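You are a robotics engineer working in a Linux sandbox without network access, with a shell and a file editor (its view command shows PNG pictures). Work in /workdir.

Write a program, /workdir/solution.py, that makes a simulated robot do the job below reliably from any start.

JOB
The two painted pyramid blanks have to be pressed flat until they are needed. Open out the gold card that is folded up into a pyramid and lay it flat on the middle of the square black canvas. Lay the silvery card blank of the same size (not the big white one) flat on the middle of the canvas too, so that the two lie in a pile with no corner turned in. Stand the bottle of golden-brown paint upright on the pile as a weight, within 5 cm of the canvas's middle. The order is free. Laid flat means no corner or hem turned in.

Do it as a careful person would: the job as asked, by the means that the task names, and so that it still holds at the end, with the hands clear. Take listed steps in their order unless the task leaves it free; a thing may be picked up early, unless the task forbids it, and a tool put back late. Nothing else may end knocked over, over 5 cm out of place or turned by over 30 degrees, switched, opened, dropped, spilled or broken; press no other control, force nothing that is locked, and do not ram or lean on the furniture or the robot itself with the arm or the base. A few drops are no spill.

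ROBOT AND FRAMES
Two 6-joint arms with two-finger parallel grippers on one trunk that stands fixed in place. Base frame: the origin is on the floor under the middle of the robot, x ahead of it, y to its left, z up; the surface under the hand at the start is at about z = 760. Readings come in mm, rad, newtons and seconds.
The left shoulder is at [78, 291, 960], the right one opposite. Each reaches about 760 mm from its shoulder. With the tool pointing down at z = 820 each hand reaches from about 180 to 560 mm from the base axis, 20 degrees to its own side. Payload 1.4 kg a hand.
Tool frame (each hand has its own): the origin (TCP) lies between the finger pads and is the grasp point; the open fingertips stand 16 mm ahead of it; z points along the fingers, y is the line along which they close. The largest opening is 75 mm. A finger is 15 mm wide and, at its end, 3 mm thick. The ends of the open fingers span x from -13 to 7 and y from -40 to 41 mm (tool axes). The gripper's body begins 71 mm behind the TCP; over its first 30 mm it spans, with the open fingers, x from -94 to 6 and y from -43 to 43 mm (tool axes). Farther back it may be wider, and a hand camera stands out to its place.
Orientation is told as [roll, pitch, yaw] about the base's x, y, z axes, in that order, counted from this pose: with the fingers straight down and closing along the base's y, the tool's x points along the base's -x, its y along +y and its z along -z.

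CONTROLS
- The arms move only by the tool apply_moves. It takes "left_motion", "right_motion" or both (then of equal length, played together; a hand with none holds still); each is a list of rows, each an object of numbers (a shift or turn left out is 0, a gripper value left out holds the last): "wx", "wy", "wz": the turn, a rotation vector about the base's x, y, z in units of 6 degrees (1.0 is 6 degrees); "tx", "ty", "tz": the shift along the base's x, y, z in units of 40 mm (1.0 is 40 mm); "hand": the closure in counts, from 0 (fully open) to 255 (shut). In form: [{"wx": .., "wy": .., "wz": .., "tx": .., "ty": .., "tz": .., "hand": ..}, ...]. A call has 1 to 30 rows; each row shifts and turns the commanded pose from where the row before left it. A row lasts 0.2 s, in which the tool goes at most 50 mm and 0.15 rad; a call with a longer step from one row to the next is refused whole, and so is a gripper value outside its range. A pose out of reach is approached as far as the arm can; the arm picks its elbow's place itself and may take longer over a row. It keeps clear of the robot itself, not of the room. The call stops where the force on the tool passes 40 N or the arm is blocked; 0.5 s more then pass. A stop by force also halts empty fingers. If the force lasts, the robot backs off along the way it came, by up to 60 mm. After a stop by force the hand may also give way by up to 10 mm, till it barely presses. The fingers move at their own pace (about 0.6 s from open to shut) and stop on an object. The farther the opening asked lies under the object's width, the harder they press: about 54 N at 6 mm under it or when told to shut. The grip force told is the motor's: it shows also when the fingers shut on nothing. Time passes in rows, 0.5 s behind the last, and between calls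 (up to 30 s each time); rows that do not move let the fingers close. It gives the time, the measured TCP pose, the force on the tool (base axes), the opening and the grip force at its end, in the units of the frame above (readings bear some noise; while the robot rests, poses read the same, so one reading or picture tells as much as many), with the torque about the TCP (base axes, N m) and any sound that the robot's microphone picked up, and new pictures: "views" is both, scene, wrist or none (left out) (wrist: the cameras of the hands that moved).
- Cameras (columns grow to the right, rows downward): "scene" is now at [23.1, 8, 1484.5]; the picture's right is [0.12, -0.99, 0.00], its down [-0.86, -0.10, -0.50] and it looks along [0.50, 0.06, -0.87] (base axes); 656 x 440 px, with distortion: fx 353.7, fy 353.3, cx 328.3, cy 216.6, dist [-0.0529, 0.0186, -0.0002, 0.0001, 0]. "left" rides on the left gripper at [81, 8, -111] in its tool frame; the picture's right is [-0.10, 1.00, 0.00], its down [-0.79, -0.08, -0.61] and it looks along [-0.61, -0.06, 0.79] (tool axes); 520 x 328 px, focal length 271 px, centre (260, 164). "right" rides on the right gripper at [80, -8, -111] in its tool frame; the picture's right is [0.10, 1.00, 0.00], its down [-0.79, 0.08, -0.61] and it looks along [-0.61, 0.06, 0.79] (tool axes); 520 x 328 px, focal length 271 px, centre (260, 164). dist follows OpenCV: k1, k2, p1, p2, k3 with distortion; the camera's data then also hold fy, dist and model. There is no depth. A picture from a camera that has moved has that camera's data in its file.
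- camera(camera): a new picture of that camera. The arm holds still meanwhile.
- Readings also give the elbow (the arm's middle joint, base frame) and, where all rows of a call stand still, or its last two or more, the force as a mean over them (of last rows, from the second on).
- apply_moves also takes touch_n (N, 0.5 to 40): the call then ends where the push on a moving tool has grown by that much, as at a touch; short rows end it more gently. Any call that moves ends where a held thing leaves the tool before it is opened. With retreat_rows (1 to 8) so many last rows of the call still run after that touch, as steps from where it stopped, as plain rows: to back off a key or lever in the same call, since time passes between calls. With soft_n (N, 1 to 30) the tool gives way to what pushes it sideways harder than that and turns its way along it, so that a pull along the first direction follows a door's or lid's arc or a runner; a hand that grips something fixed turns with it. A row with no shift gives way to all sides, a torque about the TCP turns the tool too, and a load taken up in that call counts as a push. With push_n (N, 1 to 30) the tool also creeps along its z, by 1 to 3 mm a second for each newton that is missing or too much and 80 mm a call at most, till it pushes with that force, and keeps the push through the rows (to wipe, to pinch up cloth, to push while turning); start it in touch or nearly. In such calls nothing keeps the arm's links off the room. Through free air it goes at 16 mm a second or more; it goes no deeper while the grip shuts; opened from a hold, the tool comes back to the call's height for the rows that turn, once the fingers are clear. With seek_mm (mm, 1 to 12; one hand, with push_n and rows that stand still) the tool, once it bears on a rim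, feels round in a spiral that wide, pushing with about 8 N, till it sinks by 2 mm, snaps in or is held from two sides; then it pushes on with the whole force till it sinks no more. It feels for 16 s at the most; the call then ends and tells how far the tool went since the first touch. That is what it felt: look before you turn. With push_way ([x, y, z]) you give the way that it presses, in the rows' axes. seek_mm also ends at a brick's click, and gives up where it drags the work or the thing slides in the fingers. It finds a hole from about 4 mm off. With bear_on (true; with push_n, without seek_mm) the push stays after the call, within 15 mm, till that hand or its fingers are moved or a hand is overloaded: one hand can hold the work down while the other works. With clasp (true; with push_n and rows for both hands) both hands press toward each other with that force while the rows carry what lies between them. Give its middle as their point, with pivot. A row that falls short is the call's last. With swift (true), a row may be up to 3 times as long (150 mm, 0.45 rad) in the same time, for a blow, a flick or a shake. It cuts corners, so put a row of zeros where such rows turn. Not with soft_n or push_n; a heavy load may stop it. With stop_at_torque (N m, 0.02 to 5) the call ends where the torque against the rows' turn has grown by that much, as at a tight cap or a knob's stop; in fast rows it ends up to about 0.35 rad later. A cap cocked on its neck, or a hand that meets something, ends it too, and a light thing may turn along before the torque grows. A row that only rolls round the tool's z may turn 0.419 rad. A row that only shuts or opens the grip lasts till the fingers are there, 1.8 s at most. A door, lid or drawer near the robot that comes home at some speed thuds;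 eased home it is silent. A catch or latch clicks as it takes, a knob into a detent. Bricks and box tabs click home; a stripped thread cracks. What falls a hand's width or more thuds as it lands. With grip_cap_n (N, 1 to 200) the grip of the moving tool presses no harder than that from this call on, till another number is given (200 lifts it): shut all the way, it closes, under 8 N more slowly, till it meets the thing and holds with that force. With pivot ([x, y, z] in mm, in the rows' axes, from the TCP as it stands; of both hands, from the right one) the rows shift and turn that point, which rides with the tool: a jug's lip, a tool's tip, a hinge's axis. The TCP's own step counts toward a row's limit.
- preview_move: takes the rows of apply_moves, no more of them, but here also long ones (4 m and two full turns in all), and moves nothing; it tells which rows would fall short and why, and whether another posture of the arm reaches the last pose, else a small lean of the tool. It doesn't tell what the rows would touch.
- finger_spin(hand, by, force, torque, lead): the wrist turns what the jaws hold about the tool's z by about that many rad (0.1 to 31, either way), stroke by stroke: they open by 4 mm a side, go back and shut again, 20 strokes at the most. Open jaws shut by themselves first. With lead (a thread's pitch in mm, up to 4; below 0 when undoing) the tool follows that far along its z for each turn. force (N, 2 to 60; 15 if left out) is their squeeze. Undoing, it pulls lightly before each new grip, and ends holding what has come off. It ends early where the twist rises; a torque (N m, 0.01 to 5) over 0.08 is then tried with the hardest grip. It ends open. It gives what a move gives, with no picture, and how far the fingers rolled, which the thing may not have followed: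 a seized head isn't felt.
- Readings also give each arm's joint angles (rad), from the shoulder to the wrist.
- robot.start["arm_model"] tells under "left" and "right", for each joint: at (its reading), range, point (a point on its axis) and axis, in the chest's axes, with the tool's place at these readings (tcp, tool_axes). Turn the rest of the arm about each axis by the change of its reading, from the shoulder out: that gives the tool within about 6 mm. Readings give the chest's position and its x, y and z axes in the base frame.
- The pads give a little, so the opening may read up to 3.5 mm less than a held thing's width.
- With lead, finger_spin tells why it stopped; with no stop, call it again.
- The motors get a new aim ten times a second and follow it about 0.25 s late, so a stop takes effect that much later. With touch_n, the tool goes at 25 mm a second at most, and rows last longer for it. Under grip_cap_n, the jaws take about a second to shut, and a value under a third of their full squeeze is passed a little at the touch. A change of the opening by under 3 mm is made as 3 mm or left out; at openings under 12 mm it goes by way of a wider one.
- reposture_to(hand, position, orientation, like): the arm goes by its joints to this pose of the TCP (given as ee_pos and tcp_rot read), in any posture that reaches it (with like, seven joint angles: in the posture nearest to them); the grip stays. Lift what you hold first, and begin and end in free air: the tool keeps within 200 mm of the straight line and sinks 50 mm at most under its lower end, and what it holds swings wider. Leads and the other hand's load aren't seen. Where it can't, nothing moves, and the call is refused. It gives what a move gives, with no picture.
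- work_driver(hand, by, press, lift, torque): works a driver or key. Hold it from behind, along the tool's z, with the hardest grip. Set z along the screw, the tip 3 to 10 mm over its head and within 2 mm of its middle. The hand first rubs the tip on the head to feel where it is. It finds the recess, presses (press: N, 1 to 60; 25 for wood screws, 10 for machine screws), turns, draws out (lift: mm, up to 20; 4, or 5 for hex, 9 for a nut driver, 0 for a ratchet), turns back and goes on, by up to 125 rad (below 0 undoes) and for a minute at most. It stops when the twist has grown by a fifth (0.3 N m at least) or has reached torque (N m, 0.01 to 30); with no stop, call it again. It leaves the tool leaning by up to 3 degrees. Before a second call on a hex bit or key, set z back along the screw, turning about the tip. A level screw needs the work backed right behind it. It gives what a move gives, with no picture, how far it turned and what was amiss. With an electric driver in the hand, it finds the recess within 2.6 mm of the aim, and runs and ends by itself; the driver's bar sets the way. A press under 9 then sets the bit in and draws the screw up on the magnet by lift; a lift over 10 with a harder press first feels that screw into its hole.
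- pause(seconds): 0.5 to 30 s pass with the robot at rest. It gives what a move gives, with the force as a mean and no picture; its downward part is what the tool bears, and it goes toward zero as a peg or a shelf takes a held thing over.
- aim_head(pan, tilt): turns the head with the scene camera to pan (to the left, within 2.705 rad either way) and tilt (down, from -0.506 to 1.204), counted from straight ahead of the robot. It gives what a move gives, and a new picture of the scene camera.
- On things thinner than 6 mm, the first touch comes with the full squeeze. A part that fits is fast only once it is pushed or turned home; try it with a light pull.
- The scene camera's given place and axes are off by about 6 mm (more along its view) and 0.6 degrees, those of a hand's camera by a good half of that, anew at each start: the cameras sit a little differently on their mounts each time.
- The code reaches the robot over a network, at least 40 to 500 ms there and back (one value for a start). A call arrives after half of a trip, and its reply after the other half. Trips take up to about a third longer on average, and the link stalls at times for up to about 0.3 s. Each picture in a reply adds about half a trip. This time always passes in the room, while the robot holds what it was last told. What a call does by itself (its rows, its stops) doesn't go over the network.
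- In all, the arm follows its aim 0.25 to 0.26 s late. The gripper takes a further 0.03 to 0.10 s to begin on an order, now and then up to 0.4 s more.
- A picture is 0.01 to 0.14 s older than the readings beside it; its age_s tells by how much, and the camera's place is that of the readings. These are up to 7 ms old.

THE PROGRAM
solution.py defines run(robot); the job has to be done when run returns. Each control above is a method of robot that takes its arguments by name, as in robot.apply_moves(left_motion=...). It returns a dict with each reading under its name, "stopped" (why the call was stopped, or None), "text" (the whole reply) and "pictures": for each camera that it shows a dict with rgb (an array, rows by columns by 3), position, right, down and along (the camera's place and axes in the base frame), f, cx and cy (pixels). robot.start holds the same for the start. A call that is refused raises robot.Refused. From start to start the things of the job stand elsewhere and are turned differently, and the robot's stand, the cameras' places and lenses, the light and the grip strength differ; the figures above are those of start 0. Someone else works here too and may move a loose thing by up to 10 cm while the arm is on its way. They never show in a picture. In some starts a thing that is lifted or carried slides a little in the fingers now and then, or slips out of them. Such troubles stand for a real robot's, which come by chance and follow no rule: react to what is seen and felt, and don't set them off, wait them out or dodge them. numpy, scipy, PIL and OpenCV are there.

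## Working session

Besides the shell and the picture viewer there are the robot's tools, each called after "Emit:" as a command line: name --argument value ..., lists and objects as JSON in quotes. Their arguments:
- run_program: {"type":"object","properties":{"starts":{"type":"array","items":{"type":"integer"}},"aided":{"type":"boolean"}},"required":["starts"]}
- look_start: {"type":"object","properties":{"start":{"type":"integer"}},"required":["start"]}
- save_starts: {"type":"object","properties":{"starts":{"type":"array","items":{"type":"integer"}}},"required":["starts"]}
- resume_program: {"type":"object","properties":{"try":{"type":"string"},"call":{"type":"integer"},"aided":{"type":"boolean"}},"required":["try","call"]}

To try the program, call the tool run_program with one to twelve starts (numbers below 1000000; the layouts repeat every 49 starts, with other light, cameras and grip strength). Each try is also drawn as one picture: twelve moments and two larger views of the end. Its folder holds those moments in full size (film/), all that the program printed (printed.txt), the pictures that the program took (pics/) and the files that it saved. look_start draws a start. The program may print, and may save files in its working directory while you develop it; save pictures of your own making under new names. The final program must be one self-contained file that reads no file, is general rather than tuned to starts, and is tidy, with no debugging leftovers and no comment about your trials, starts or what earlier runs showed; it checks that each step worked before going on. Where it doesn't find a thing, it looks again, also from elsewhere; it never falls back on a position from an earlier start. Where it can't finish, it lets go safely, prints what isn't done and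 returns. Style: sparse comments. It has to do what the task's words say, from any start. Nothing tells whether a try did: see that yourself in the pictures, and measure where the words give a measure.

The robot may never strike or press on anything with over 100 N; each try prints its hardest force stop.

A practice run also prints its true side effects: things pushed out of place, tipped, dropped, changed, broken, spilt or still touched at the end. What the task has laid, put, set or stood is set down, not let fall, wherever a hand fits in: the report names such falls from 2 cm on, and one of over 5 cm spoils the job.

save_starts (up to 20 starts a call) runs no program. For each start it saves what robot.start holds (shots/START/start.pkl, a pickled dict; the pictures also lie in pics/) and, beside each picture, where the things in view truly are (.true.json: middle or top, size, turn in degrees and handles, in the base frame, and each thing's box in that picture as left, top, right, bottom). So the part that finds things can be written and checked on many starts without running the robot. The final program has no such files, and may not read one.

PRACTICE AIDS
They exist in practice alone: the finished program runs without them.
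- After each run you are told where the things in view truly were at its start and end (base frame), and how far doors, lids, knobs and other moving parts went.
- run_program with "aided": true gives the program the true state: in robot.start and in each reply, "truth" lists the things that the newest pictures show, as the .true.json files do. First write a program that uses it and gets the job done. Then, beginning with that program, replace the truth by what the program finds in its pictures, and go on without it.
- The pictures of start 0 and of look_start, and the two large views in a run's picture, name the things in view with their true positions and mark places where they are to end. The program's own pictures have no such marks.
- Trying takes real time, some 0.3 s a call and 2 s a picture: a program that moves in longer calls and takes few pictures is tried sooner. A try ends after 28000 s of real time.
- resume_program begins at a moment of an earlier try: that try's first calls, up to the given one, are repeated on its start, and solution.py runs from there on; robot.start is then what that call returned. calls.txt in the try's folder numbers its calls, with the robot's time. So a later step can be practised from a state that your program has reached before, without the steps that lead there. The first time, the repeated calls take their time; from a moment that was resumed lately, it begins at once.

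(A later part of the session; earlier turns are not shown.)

View /workdir/runs/092_start284/film.png

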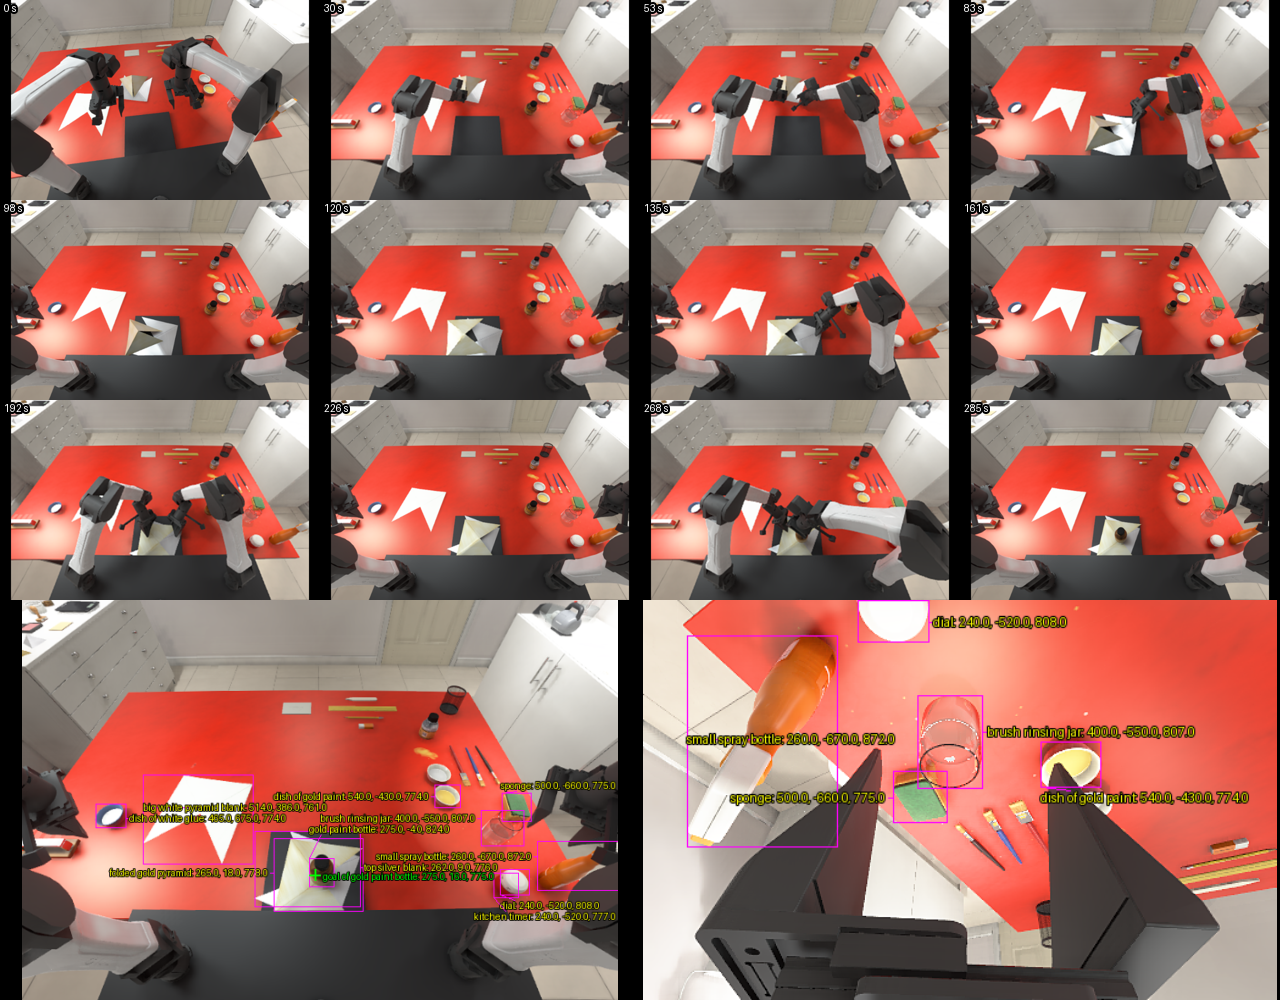

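Emit:
run_program --starts '[250,251,252,253,254,255,257,258,259,260,261,262]'

```text
start 250: the program ran to its end; ended at 242 s after 124 calls; force stops 0; side effects: none; picture: runs/093_start250/film.png
truly, at the start (base frame, mm): folded gold pyramid middle [726.0, 142.0, 789.0], its own corners [[602.0, 152.0, 762.0], [601.0, 139.0, 763.0], [789.0, 32.0, 760.0], [795.0, 248.0, 760.0]], 75% lying open; middle of the canvas top [415.0, 56.0, 775.0], turned -92.0 degrees; top silver blank middle [672.0, 139.0, 761.0], its own corners [[774.0, 1.0, 761.0], [828.0, 210.0, 760.0], [615.0, 264.0, 763.0], [557.0, 59.0, 763.0]], 100% lying open; gold paint bottle middle [667.0, -150.0, 807.0], turned 116.0 degrees; black canvas panel middle [415.0, 56.0, 768.0], turned -92.0 degrees; dial middle [290.0, -470.0, 808.0], turned to 0.0 degrees (shut 0.0, open 355.0); kitchen timer middle [290.0, -470.0, 777.0], turned 100.0 degrees
truly, at the end (base frame, mm): folded gold pyramid middle [421.0, 59.0, 777.0], its own corners [[259.0, 104.0, 778.0], [348.0, -93.0, 779.0], [544.0, -3.0, 781.0], [455.0, 192.0, 781.0]], 100% lying open; middle of the canvas top [415.0, 56.0, 775.0], turned -92.0 degrees; top silver blank middle [409.0, 53.0, 776.0], its own corners [[564.0, -21.0, 777.0], [513.0, 190.0, 777.0], [300.0, 137.0, 778.0], [345.0, -71.0, 779.0]], 100% lying open; gold paint bottle middle [408.0, 49.0, 824.0], turned 148.0 degrees; small spray bottle trigger middle [321.0, -649.0, 940.0], turned to -0.0 degrees (shut 0.0, open 20.0); dial middle [290.0, -470.0, 808.0], turned to 0.0 degrees (shut 0.0, open 355.0); small spray bottle middle [310.0, -620.0, 872.0], turned 110.0 degrees; kitchen timer middle [290.0, -470.0, 777.0], turned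 100.0 degrees; brush rinsing jar middle [450.0, -500.0, 807.0], turned 90.0 degrees; big white pyramid blank middle [564.0, 436.0, 761.0], its own corners [[425.0, 594.0, 762.0], [361.0, 334.0, 761.0], [656.0, 286.0, 764.0], [698.0, 545.0, 765.0]], 100% lying open; sponge middle [550.0, -610.0, 775.0]; dish of gold paint middle [590.0, -380.0, 774.0], turned 90.0 degrees
truly, parts that move: dial turns from 0 (shut) to 355 (open) degrees: 0 at the start, 0 to 0 on the way, 0 at the end; small spray bottle trigger turns from 0 (shut) to 20 (open) degrees: -0 at the start, -0 to -0 on the way, -0 at the end
Done.

start 251: the program ran to its end; ended at 201 s after 109 calls; force stops 0; side effects: none; picture: runs/093_start251/film.png
truly, at the start (base frame, mm): folded gold pyramid middle [726.0, 42.0, 792.0], its own corners [[603.0, 50.0, 767.0], [603.0, 41.0, 767.0], [789.0, -68.0, 762.0], [795.0, 148.0, 762.0]], 73% lying open; middle of the canvas top [327.0, 16.0, 775.0], turned 95.0 degrees; top silver blank middle [672.0, 39.0, 764.0], its own corners [[774.0, -99.0, 764.0], [828.0, 110.0, 761.0], [615.0, 164.0, 767.0], [558.0, -41.0, 766.0]], 100% lying open; gold paint bottle middle [647.0, -166.0, 807.0], turned 160.0 degrees; black canvas panel middle [327.0, 16.0, 768.0], turned 95.0 degrees; gold paint cap middle [647.0, -166.0, 849.0], turned 160.0 degrees; big white pyramid blank middle [564.0, 336.0, 761.0], its own corners [[425.0, 494.0, 762.0], [361.0, 234.0, 761.0], [656.0, 186.0, 764.0], [698.0, 445.0, 765.0]], 100% lying open
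truly, at the end (base frame, mm): folded gold pyramid middle [345.0, 11.0, 777.0], its own corners [[186.0, -44.0, 777.0], [371.0, -156.0, 778.0], [482.0, 29.0, 782.0], [297.0, 140.0, 781.0]], 100% lying open; middle of the canvas top [327.0, 16.0, 775.0], turned 95.0 degrees; top silver blank middle [328.0, 8.0, 777.0], its own corners [[499.0, 28.0, 777.0], [344.0, 179.0, 777.0], [192.0, 20.0, 779.0], [341.0, -131.0, 779.0]], 100% lying open; gold paint bottle middle [329.0, 11.0, 824.0], turned -163.0 degrees; dial middle [290.0, -570.0, 808.0], turned to 0.0 degrees (shut 0.0, open 355.0); kitchen timer middle [290.0, -570.0, 777.0], turned 100.0 degrees; small spray bottle middle [310.0, -720.0, 872.0], turned 110.0 degrees; brush rinsing jar middle [450.0, -600.0, 807.0], turned 90.0 degrees; dish of white glue middle [515.0, 625.0, 774.0], turned 90.0 degrees; tape rail middle [405.0, 770.0, 785.0], turned 90.0 degrees; dish of gold paint middle [590.0, -480.0, 774.0], turned 90.0 degrees; big white pyramid blank middle [564.0, 336.0, 761.0], its own corners [[425.0, 494.0, 762.0], [361.0, 234.0, 761.0], [656.0, 186.0, 764.0], [698.0, 445.0, 765.0]], 100% lying open
truly, parts that move: dial turns from 0 (shut) to 355 (open) degrees: 0 at the start, 0 to 0 on the way, 0 at the end
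Done.

start 252: the program ran to its end; ended at 271 s after 142 calls; force stops 0; side effects: none; picture: runs/093_start252/film.png
truly, at the start (base frame, mm): folded gold pyramid middle [676.0, 92.0, 792.0], its own corners [[553.0, 100.0, 767.0], [553.0, 91.0, 767.0], [739.0, -18.0, 762.0], [745.0, 198.0, 762.0]], 73% lying open; middle of the canvas top [285.0, 1.0, 775.0], turned -1.0 degrees; top silver blank middle [622.0, 89.0, 764.0], its own corners [[724.0, -49.0, 764.0], [778.0, 160.0, 761.0], [565.0, 214.0, 767.0], [508.0, 9.0, 766.0]], 100% lying open; gold paint bottle middle [703.0, -250.0, 807.0], turned -13.0 degrees; black canvas panel middle [285.0, 1.0, 768.0], turned -1.0 degrees
truly, at the end (base frame, mm): folded gold pyramid middle [281.0, -3.0, 777.0], its own corners [[186.0, -142.0, 776.0], [401.0, -121.0, 778.0], [379.0, 94.0, 781.0], [165.0, 73.0, 783.0]], 100% lying open; middle of the canvas top [285.0, 1.0, 775.0], turned -1.0 degrees; top silver blank middle [275.0, -13.0, 777.0], its own corners [[430.0, 60.0, 777.0], [235.0, 153.0, 778.0], [142.0, -46.0, 778.0], [332.0, -141.0, 779.0]], 100% lying open; gold paint bottle middle [298.0, -24.0, 824.0], turned 51.0 degrees; dial middle [240.0, -520.0, 808.0], turned to 0.0 degrees (shut 0.0, open 355.0); small spray bottle trigger middle [271.0, -699.0, 940.0], turned to -0.0 degrees (shut 0.0, open 20.0); kitchen timer middle [240.0, -520.0, 777.0], turned 100.0 degrees; small spray bottle middle [260.0, -670.0, 872.0], turned 110.0 degrees; brush rinsing jar middle [400.0, -550.0, 807.0], turned 90.0 degrees; dish of gold paint middle [540.0, -430.0, 774.0], turned 90.0 degrees; big white pyramid blank middle [514.0, 386.0, 761.0], its own corners [[375.0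, 544.0, 762.0], [311.0, 284.0, 761.0], [606.0, 236.0, 764.0], [648.0, 495.0, 765.0]], 100% lying open; dish of white glue middle [465.0, 675.0, 774.0], turned 90.0 degrees; sponge middle [500.0, -660.0, 775.0]
truly, parts that move: dial turns from 0 (shut) to 355 (open) degrees: 0 at the start, 0 to 0 on the way, 0 at the end; small spray bottle trigger turns from 0 (shut) to 20 (open) degrees: -0 at the start, -0 to -0 on the way, -0 at the end
Done.

start 253: the program ran to its end; ended at 230 s after 127 calls; force stops 0; side effects: none; picture: runs/093_start253/film.png
truly, at the start (base frame, mm): folded gold pyramid middle [676.0, 142.0, 792.0], its own corners [[553.0, 150.0, 767.0], [553.0, 141.0, 767.0], [739.0, 32.0, 762.0], [745.0, 248.0, 762.0]], 73% lying open; middle of the canvas top [303.0, 25.0, 775.0], turned -81.0 degrees; top silver blank middle [622.0, 139.0, 764.0], its own corners [[724.0, 1.0, 764.0], [778.0, 210.0, 761.0], [565.0, 264.0, 767.0], [508.0, 59.0, 766.0]], 100% lying open; gold paint bottle middle [622.0, -195.0, 807.0], turned 167.0 degrees; black canvas panel middle [303.0, 25.0, 768.0], turned -81.0 degrees; big white pyramid blank middle [514.0, 436.0, 761.0], its own corners [[375.0, 594.0, 762.0], [311.0, 334.0, 761.0], [606.0, 286.0, 764.0], [648.0, 545.0, 765.0]], 100% lying open
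truly, at the end (base frame, mm): folded gold pyramid middle [302.0, 28.0, 778.0], its own corners [[134.0, 27.0, 780.0], [273.0, -137.0, 780.0], [437.0, 2.0, 781.0], [298.0, 166.0, 781.0]], 100% lying open; middle of the canvas top [303.0, 25.0, 775.0], turned -81.0 degrees; top silver blank middle [286.0, 21.0, 776.0], its own corners [[457.0, 11.0, 777.0], [330.0, 187.0, 777.0], [153.0, 56.0, 779.0], [275.0, -119.0, 779.0]], 100% lying open; gold paint bottle middle [295.0, 10.0, 824.0], turned -150.0 degrees; small spray bottle trigger middle [271.0, -649.0, 940.0], turned to -0.0 degrees (shut 0.0, open 20.0); dial middle [240.0, -470.0, 808.0], turned to 0.0 degrees (shut 0.0, open 355.0); small spray bottle middle [260.0, -620.0, 872.0], turned 110.0 degrees; kitchen timer middle [240.0, -470.0, 777.0], turned 100.0 degrees; brush rinsing jar middle [400.0, -500.0, 807.0], turned 90.0 degrees; big white pyramid blank middle [514.0, 436.0, 761.0], its own corners [[375.0, 594.0, 762.0], [311.0, 334.0, 761.0], [606.0, 286.0, 764.0], [648.0, 545.0, 765.0]], 100% lying open; sponge middle [500.0, -610.0, 775.0]; dish of gold paint middle [540.0, -380.0, 774.0], turned 90.0 degrees; dish of white glue middle [465.0, 725.0, 774.0], turned 90.0 degrees
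truly, parts that move: dial turns from 0 (shut) to 355 (open) degrees: 0 at the start, 0 to 0 on the way, 0 at the end; small spray bottle trigger turns from 0 (shut) to 20 (open) degrees: -0 at the start, -0 to -0 on the way, -0 at the end
Done.

start 254: the program ran to its end; ended at 225 s after 129 calls; force stops 0; side effects: none; picture: runs/093_start254/film.png
truly, at the start (base frame, mm): folded gold pyramid middle [726.0, 92.0, 792.0], its own corners [[603.0, 100.0, 767.0], [603.0, 91.0, 767.0], [789.0, -18.0, 762.0], [795.0, 198.0, 762.0]], 73% lying open; middle of the canvas top [362.0, -93.0, 775.0], turned -147.0 degrees; top silver blank middle [672.0, 89.0, 764.0], its own corners [[774.0, -49.0, 764.0], [828.0, 160.0, 761.0], [615.0, 214.0, 767.0], [558.0, 9.0, 766.0]], 100% lying open; gold paint bottle middle [681.0, -335.0, 807.0], turned -103.0 degrees; black canvas panel middle [362.0, -93.0, 768.0], turned -147.0 degrees; dial middle [290.0, -520.0, 808.0], turned to 0.0 degrees (shut 0.0, open 355.0); kitchen timer middle [290.0, -520.0, 777.0], turned 100.0 degrees
truly, at the end (base frame, mm): folded gold pyramid middle [375.0, -88.0, 777.0], its own corners [[212.0, -127.0, 776.0], [385.0, -256.0, 777.0], [513.0, -83.0, 781.0], [340.0, 45.0, 781.0]], 100% lying open; middle of the canvas top [362.0, -93.0, 775.0], turned -147.0 degrees; top silver blank middle [356.0, -92.0, 777.0], its own corners [[525.0, -125.0, 777.0], [423.0, 66.0, 778.0], [230.0, -39.0, 779.0], [326.0, -228.0, 780.0]], 100% lying open; gold paint bottle middle [356.0, -87.0, 824.0], turned -66.0 degrees; dial middle [290.0, -520.0, 808.0], turned to 0.0 degrees (shut 0.0, open 355.0); kitchen timer middle [290.0, -520.0, 777.0], turned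 100.0 degrees; small spray bottle middle [310.0, -670.0, 872.0], turned 110.0 degrees; brush rinsing jar middle [450.0, -550.0, 807.0], turned 90.0 degrees; big white pyramid blank middle [564.0, 386.0, 761.0], its own corners [[425.0, 544.0, 762.0], [361.0, 284.0, 761.0], [656.0, 236.0, 764.0], [698.0, 495.0, 765.0]], 100% lying open; dish of gold paint middle [590.0, -430.0, 774.0], turned 90.0 degrees; gold paint cap middle [356.0, -87.0, 866.0], turned -66.0 degrees; dish of white glue middle [515.0, 675.0, 774.0], turned 90.0 degrees; sponge middle [550.0, -660.0, 775.0]
truly, parts that move: dial turns from 0 (shut) to 355 (open) degrees: 0 at the start, 0 to 0 on the way, 0 at the end
Done.

start 255: the program ran to its end; ended at 239 s after 116 calls; force stops 0; side effects: none; picture: runs/093_start255/film.png
truly, at the start (base frame, mm): folded gold pyramid middle [726.0, 142.0, 792.0], its own corners [[603.0, 150.0, 767.0], [603.0, 141.0, 767.0], [789.0, 32.0, 762.0], [795.0, 248.0, 762.0]], 73% lying open; middle of the canvas top [312.0, -2.0, 775.0], turned -93.0 degrees; top silver blank middle [672.0, 139.0, 764.0], its own corners [[774.0, 1.0, 764.0], [828.0, 210.0, 761.0], [615.0, 263.0, 767.0], [558.0, 59.0, 766.0]], 100% lying open; gold paint bottle middle [762.0, -267.0, 807.0], turned -79.0 degrees; black canvas panel middle [312.0, -2.0, 768.0], turned -93.0 degrees; dial middle [290.0, -470.0, 808.0], turned to 0.0 degrees (shut 0.0, open 355.0); kitchen timer middle [290.0, -470.0, 777.0], turned 100.0 degrees
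truly, at the end (base frame, mm): folded gold pyramid middle [309.0, -4.0, 777.0], its own corners [[193.0, -126.0, 776.0], [408.0, -140.0, 778.0], [422.0, 75.0, 781.0], [208.0, 89.0, 781.0]], 100% lying open; middle of the canvas top [312.0, -2.0, 775.0], turned -93.0 degrees; top silver blank middle [304.0, -4.0, 777.0], its own corners [[461.0, 66.0, 777.0], [267.0, 163.0, 778.0], [170.0, -34.0, 778.0], [359.0, -133.0, 779.0]], 100% lying open; gold paint bottle middle [304.0, -10.0, 824.0], turned -17.0 degrees; small spray bottle trigger middle [320.0, -649.0, 940.0], turned to -0.0 degrees (shut 0.0, open 20.0); dial middle [290.0, -470.0, 808.0], turned to 0.0 degrees (shut 0.0, open 355.0); small spray bottle middle [310.0, -620.0, 872.0], turned 110.0 degrees; kitchen timer middle [290.0, -470.0, 777.0], turned 100.0 degrees; brush rinsing jar middle [450.0, -500.0, 807.0], turned 90.0 degrees; sponge middle [550.0, -610.0, 775.0]; big white pyramid blank middle [564.0, 436.0, 761.0], its own corners [[426.0, 594.0, 762.0], [361.0, 334.0, 761.0], [656.0, 286.0, 764.0], [698.0, 545.0, 765.0]], 100% lying open; dish of gold paint middle [590.0, -380.0, 774.0], turned 90.0 degrees
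truly, parts that move: dial turns from 0 (shut) to 355 (open) degrees: 0 at the start, 0 to 0 on the way, 0 at the end; small spray bottle trigger turns from 0 (shut) to 20 (open) degrees: -0 at the start, -0 to -0 on the way, -0 at the end
Done.

start 257: the program ran to its end; ended at 307 s after 162 calls; force stops 0; side effects: none; picture: runs/093_start257/film.png
truly, at the start (base frame, mm): folded gold pyramid middle [676.0, 92.0, 792.0], its own corners [[553.0, 100.0, 767.0], [553.0, 91.0, 767.0], [739.0, -18.0, 762.0], [745.0, 198.0, 762.0]], 73% lying open; middle of the canvas top [269.0, 28.0, 775.0], turned 90.0 degrees; top silver blank middle [622.0, 89.0, 764.0], its own corners [[724.0, -49.0, 764.0], [778.0, 160.0, 761.0], [565.0, 214.0, 767.0], [508.0, 9.0, 766.0]], 100% lying open; gold paint bottle middle [485.0, -202.0, 807.0], turned -149.0 degrees; black canvas panel middle [269.0, 28.0, 768.0], turned 90.0 degrees; gold paint cap middle [485.0, -202.0, 849.0], turned -149.0 degrees; big white pyramid blank middle [514.0, 386.0, 761.0], its own corners [[375.0, 544.0, 762.0], [311.0, 284.0, 761.0], [606.0, 236.0, 764.0], [648.0, 495.0, 765.0]], 100% lying open
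truly, at the end (base frame, mm): folded gold pyramid middle [252.0, 26.0, 777.0], its own corners [[92.0, -26.0, 780.0], [275.0, -140.0, 780.0], [389.0, 42.0, 781.0], [207.0, 157.0, 781.0]], 100% lying open; middle of the canvas top [269.0, 28.0, 775.0], turned 90.0 degrees; top silver blank middle [261.0, 12.0, 777.0], its own corners [[427.0, 57.0, 777.0], [251.0, 183.0, 778.0], [124.0, 4.0, 778.0], [294.0, -124.0, 779.0]], 100% lying open; gold paint bottle middle [255.0, 35.0, 824.0], turned -104.0 degrees; dial middle [240.0, -520.0, 808.0], turned to 0.0 degrees (shut 0.0, open 355.0); small spray bottle trigger middle [271.0, -699.0, 940.0], turned to -0.0 degrees (shut 0.0, open 20.0); kitchen timer middle [240.0, -520.0, 777.0], turned 100.0 degrees; small spray bottle middle [260.0, -670.0, 872.0], turned 110.0 degrees; brush rinsing jar middle [400.0, -550.0, 807.0], turned 90.0 degrees; big white pyramid blank middle [514.0, 386.0, 761.0], its own corners [[375.0, 544.0, 762.0], [311.0, 284.0, 761.0], [606.0, 236.0, 764.0], [648.0, 495.0, 765.0]], 100% lying open; dish of white glue middle [465.0, 675.0, 774.0], turned 90.0 degrees; dish of gold paint middle [540.0, -430.0, 774.0], turned 90.0 degrees; sponge middle [500.0, -660.0, 775.0]
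truly, parts that move: dial turns from 0 (shut) to 355 (open) degrees: 0 at the start, 0 to 0 on the way, 0 at the end; small spray bottle trigger turns from 0 (shut) to 20 (open) degrees: -0 at the start, -0 to -0 on the way, -0 at the end
Done.

start 258: the program ran to its end; ended at 240 s after 128 calls; force stops 0; side effects: none; picture: runs/093_start258/film.png
truly, at the start (base frame, mm): folded gold pyramid middle [726.0, 142.0, 792.0], its own corners [[603.0, 150.0, 767.0], [603.0, 141.0, 767.0], [789.0, 32.0, 762.0], [795.0, 248.0, 762.0]], 73% lying open; middle of the canvas top [387.0, 95.0, 775.0], turned -2.0 degrees; top silver blank middle [672.0, 139.0, 764.0], its own corners [[774.0, 1.0, 764.0], [828.0, 210.0, 761.0], [615.0, 264.0, 767.0], [558.0, 59.0, 766.0]], 100% lying open; black canvas panel middle [387.0, 95.0, 768.0], turned -2.0 degrees; dial middle [290.0, -470.0, 808.0], turned to 0.0 degrees (shut 0.0, open 355.0); kitchen timer middle [290.0, -470.0, 777.0], turned 100.0 degrees; big white pyramid blank middle [564.0, 436.0, 761.0], its own corners [[425.0, 594.0, 762.0], [361.0, 334.0, 761.0], [656.0, 286.0, 764.0], [698.0, 545.0, 765.0]], 100% lying open
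truly, at the end (base frame, mm): folded gold pyramid middle [393.0, 101.0, 777.0], its own corners [[227.0, 126.0, 778.0], [339.0, -59.0, 779.0], [523.0, 54.0, 781.0], [411.0, 237.0, 781.0]], 100% lying open; middle of the canvas top [387.0, 95.0, 775.0], turned -2.0 degrees; top silver blank middle [383.0, 94.0, 776.0], its own corners [[545.0, 38.0, 777.0], [470.0, 241.0, 778.0], [265.0, 164.0, 778.0], [334.0, -38.0, 779.0]], 100% lying open; gold paint bottle middle [383.0, 94.0, 824.0], turned 2.0 degrees; small spray bottle trigger middle [321.0, -649.0, 940.0], turned to -0.0 degrees (shut 0.0, open 20.0); dial middle [290.0, -470.0, 808.0], turned to 0.0 degrees (shut 0.0, open 355.0); small spray bottle middle [310.0, -620.0, 872.0], turned 110.0 degrees; kitchen timer middle [290.0, -470.0, 777.0], turned 100.0 degrees; brush rinsing jar middle [450.0, -500.0, 807.0], turned 90.0 degrees; big white pyramid blank middle [564.0, 436.0, 761.0], its own corners [[425.0, 594.0, 762.0], [361.0, 334.0, 761.0], [656.0, 286.0, 764.0], [698.0, 545.0, 765.0]], 100% lying open; sponge middle [550.0, -610.0, 775.0]; gold paint cap middle [383.0, 94.0, 866.0], turned 2.0 degrees; dish of gold paint middle [590.0, -380.0, 774.0], turned 90.0 degrees
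truly, parts that move: dial turns from 0 (shut) to 355 (open) degrees: 0 at the start, 0 to 0 on the way, 0 at the end; small spray bottle trigger turns from 0 (shut) to 20 (open) degrees: -0 at the start, -0 to -0 on the way, -0 at the end
Done.

start 259: the program ran to its end; ended at 225 s after 136 calls; force stops 0; side effects: none; picture: runs/093_start259/film.png
truly, at the start (base frame, mm): folded gold pyramid middle [726.0, 142.0, 792.0], its own corners [[603.0, 150.0, 767.0], [603.0, 141.0, 767.0], [789.0, 32.0, 762.0], [795.0, 248.0, 762.0]], 73% lying open; middle of the canvas top [385.0, -37.0, 775.0], turned 88.0 degrees; top silver blank middle [672.0, 139.0, 764.0], its own corners [[774.0, 1.0, 764.0], [828.0, 210.0, 761.0], [615.0, 264.0, 767.0], [558.0, 59.0, 766.0]], 100% lying open; gold paint bottle middle [691.0, -281.0, 807.0], turned -114.0 degrees; black canvas panel middle [385.0, -37.0, 768.0], turned 88.0 degrees; dial middle [290.0, -470.0, 808.0], turned to 0.0 degrees (shut 0.0, open 355.0); kitchen timer middle [290.0, -470.0, 777.0], turned 100.0 degrees; brush rinsing jar middle [450.0, -500.0, 807.0], turned 90.0 degrees; dish of gold paint middle [590.0, -380.0, 774.0], turned 90.0 degrees; gold paint cap middle [691.0, -281.0, 849.0], turned -114.0 degrees
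truly, at the end (base frame, mm): folded gold pyramid middle [399.0, -31.0, 777.0], its own corners [[234.0, 3.0, 778.0], [336.0, -187.0, 779.0], [525.0, -85.0, 782.0], [424.0, 104.0, 781.0]], 100% lying open; middle of the canvas top [385.0, -37.0, 775.0], turned 88.0 degrees; top silver blank middle [386.0, -36.0, 777.0], its own corners [[542.0, -106.0, 777.0], [486.0, 103.0, 778.0], [274.0, 44.0, 778.0], [326.0, -163.0, 779.0]], 100% lying open; gold paint bottle middle [383.0, -26.0, 824.0], turned -76.0 degrees; small spray bottle trigger middle [321.0, -649.0, 940.0], turned to -0.0 degrees (shut 0.0, open 20.0); dial middle [290.0, -470.0, 808.0], turned to 0.0 degrees (shut 0.0, open 355.0); small spray bottle middle [310.0, -620.0, 872.0], turned 110.0 degrees; kitchen timer middle [290.0, -470.0, 777.0], turned 100.0 degrees; brush rinsing jar middle [450.0, -500.0, 807.0], turned 90.0 degrees; big white pyramid blank middle [564.0, 436.0, 761.0], its own corners [[425.0, 594.0, 762.0], [361.0, 334.0, 761.0], [656.0, 286.0, 764.0], [698.0, 545.0, 765.0]], 100% lying open; sponge middle [550.0, -610.0, 775.0]
truly, parts that move: dial turns from 0 (shut) to 355 (open) degrees: 0 at the start, 0 to 0 on the way, 0 at the end; small spray bottle trigger turns from 0 (shut) to 20 (open) degrees: -0 at the start, -0 to -0 on the way, -0 at the end
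Done.

start 260: the program ran to its end; ended at 216 s after 131 calls; force stops 0; side effects: none; picture: runs/093_start260/film.png
truly, at the start (base frame, mm): folded gold pyramid middle [726.0, 142.0, 792.0], its own corners [[603.0, 150.0, 767.0], [603.0, 141.0, 767.0], [789.0, 32.0, 762.0], [795.0, 248.0, 762.0]], 73% lying open; middle of the canvas top [387.0, 45.0, 775.0], turned 81.0 degrees; top silver blank middle [672.0, 139.0, 764.0], its own corners [[774.0, 1.0, 764.0], [828.0, 210.0, 761.0], [615.0, 264.0, 767.0], [558.0, 59.0, 766.0]], 100% lying open; gold paint bottle middle [747.0, -212.0, 807.0], turned -19.0 degrees; black canvas panel middle [387.0, 45.0, 768.0], turned 81.0 degrees; dial middle [290.0, -470.0, 808.0], turned to 0.0 degrees (shut 0.0, open 355.0); kitchen timer middle [290.0, -470.0, 777.0], turned 100.0 degrees; dish of gold paint middle [590.0, -380.0, 774.0], turned 90.0 degrees; brush rinsing jar middle [450.0, -500.0, 807.0], turned 90.0 degrees
truly, at the end (base frame, mm): folded gold pyramid middle [397.0, 66.0, 778.0], its own corners [[235.0, 111.0, 779.0], [324.0, -86.0, 780.0], [520.0, 3.0, 782.0], [431.0, 199.0, 782.0]], 100% lying open; middle of the canvas top [387.0, 45.0, 775.0], turned 81.0 degrees; top silver blank middle [387.0, 39.0, 777.0], its own corners [[540.0, -39.0, 777.0], [494.0, 173.0, 777.0], [280.0, 124.0, 777.0], [321.0, -85.0, 779.0]], 100% lying open; gold paint bottle middle [364.0, 58.0, 824.0], turned 21.0 degrees; small spray bottle trigger middle [321.0, -649.0, 940.0], turned to -0.0 degrees (shut 0.0, open 20.0); dial middle [290.0, -470.0, 808.0], turned to 0.0 degrees (shut 0.0, open 355.0); small spray bottle middle [310.0, -620.0, 872.0], turned 110.0 degrees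; kitchen timer middle [290.0, -470.0, 777.0], turned 100.0 degrees; brush rinsing jar middle [450.0, -500.0, 807.0], turned 90.0 degrees; big white pyramid blank middle [564.0, 436.0, 761.0], its own corners [[425.0, 594.0, 762.0], [361.0, 334.0, 761.0], [656.0, 286.0, 764.0], [698.0, 545.0, 765.0]], 100% lying open; sponge middle [550.0, -610.0, 775.0]; dish of gold paint middle [590.0, -380.0, 774.0], turned 90.0 degrees
truly, parts that move: dial turns from 0 (shut) to 355 (open) degrees: 0 at the start, 0 to 0 on the way, 0 at the end; small spray bottle trigger turns from 0 (shut) to 20 (open) degrees: -0 at the start, -0 to -0 on the way, -0 at the end
Done.

start 261: the program ran to its end; ended at 280 s after 127 calls; force stops 0; side effects: none; picture: runs/093_start261/film.png
truly, at the start (base frame, mm): folded gold pyramid middle [726.0, 142.0, 792.0], its own corners [[603.0, 150.0, 767.0], [603.0, 141.0, 767.0], [789.0, 32.0, 762.0], [795.0, 248.0, 762.0]], 73% lying open; middle of the canvas top [352.0, 102.0, 775.0], turned -174.0 degrees; top silver blank middle [672.0, 139.0, 764.0], its own corners [[774.0, 1.0, 764.0], [828.0, 210.0, 761.0], [615.0, 263.0, 767.0], [558.0, 59.0, 766.0]], 100% lying open; gold paint bottle middle [732.0, -223.0, 807.0], turned -62.0 degrees; black canvas panel middle [352.0, 102.0, 768.0], turned -174.0 degrees; dial middle [290.0, -470.0, 808.0], turned to 0.0 degrees (shut 0.0, open 355.0); kitchen timer middle [290.0, -470.0, 777.0], turned 100.0 degrees
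truly, at the end (base frame, mm): folded gold pyramid middle [354.0, 97.0, 778.0], its own corners [[186.0, 104.0, 779.0], [317.0, -67.0, 779.0], [488.0, 63.0, 782.0], [358.0, 234.0, 781.0]], 100% lying open; middle of the canvas top [352.0, 102.0, 775.0], turned -174.0 degrees; top silver blank middle [345.0, 85.0, 776.0], its own corners [[513.0, 49.0, 777.0], [415.0, 242.0, 777.0], [220.0, 141.0, 778.0], [312.0, -51.0, 779.0]], 100% lying open; gold paint bottle middle [338.0, 90.0, 824.0], turned -13.0 degrees; dial middle [290.0, -470.0, 808.0], turned to 0.0 degrees (shut 0.0, open 355.0); small spray bottle middle [310.0, -620.0, 872.0], turned 110.0 degrees; kitchen timer middle [290.0, -470.0, 777.0], turned 100.0 degrees; brush rinsing jar middle [450.0, -500.0, 807.0], turned 90.0 degrees; sponge middle [550.0, -610.0, 775.0]; big white pyramid blank middle [564.0, 436.0, 761.0], its own corners [[426.0, 594.0, 762.0], [361.0, 334.0, 761.0], [656.0, 286.0, 764.0], [698.0, 545.0, 765.0]], 100% lying open; gold paint cap middle [338.0, 90.0, 866.0], turned -13.0 degrees; dish of gold paint middle [590.0, -380.0, 774.0], turned 90.0 degrees
truly, parts that move: dial turns from 0 (shut) to 355 (open) degrees: 0 at the start, 0 to 0 on the way, 0 at the end
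Done.

start 262: the program ran to its end; ended at 295 s after 155 calls; force stops 0; side effects: none; picture: runs/093_start262/film.png
truly, at the start (base frame, mm): folded gold pyramid middle [726.0, 192.0, 792.0], its own corners [[603.0, 200.0, 767.0], [603.0, 191.0, 767.0], [789.0, 82.0, 762.0], [795.0, 298.0, 762.0]], 73% lying open; middle of the canvas top [386.0, 182.0, 775.0], turned -95.0 degrees; top silver blank middle [672.0, 189.0, 764.0], its own corners [[774.0, 51.0, 764.0], [828.0, 260.0, 761.0], [615.0, 314.0, 767.0], [558.0, 109.0, 766.0]], 100% lying open; gold paint bottle middle [478.0, -40.0, 807.0], turned -58.0 degrees; black canvas panel middle [386.0, 182.0, 768.0], turned -95.0 degrees; gold paint cap middle [478.0, -40.0, 849.0], turned -58.0 degrees; big white pyramid blank middle [564.0, 486.0, 761.0], its own corners [[425.0, 644.0, 762.0], [361.0, 384.0, 761.0], [656.0, 336.0, 764.0], [698.0, 595.0, 765.0]], 100% lying open; dial middle [290.0, -420.0, 808.0], turned to 0.0 degrees (shut 0.0, open 355.0); kitchen timer middle [290.0, -420.0, 777.0], turned 100.0 degrees
truly, at the end (base frame, mm): folded gold pyramid middle [397.0, 187.0, 778.0], its own corners [[232.0, 156.0, 776.0], [398.0, 18.0, 778.0], [535.0, 185.0, 782.0], [370.0, 322.0, 783.0]], 100% lying open; middle of the canvas top [386.0, 182.0, 775.0], turned -95.0 degrees; top silver blank middle [386.0, 182.0, 777.0], its own corners [[548.0, 127.0, 777.0], [473.0, 330.0, 778.0], [268.0, 252.0, 778.0], [338.0, 51.0, 780.0]], 100% lying open; gold paint bottle middle [373.0, 163.0, 824.0], turned -29.0 degrees; small spray bottle trigger middle [321.0, -599.0, 940.0], turned to -0.0 degrees (shut 0.0, open 20.0); small spray bottle middle [310.0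, -570.0, 872.0], turned 110.0 degrees; dial middle [290.0, -420.0, 808.0], turned to 0.0 degrees (shut 0.0, open 355.0); kitchen timer middle [290.0, -420.0, 777.0], turned 100.0 degrees; brush rinsing jar middle [450.0, -450.0, 807.0], turned 90.0 degrees; gold paint cap middle [373.0, 163.0, 866.0], turned -29.0 degrees; sponge middle [550.0, -560.0, 775.0]; big white pyramid blank middle [564.0, 486.0, 761.0], its own corners [[425.0, 644.0, 762.0], [361.0, 384.0, 761.0], [656.0, 336.0, 764.0], [698.0, 595.0, 765.0]], 100% lying open; black canvas panel middle [386.0, 182.0, 768.0], turned -95.0 degrees
truly, parts that move: dial turns from 0 (shut) to 355 (open) degrees: 0 at the start, 0 to 0 on the way, 0 at the end; small spray bottle trigger turns from 0 (shut) to 20 (open) degrees: -0 at the start, -0 to -0 on the way, -0 at the end
Done.
```

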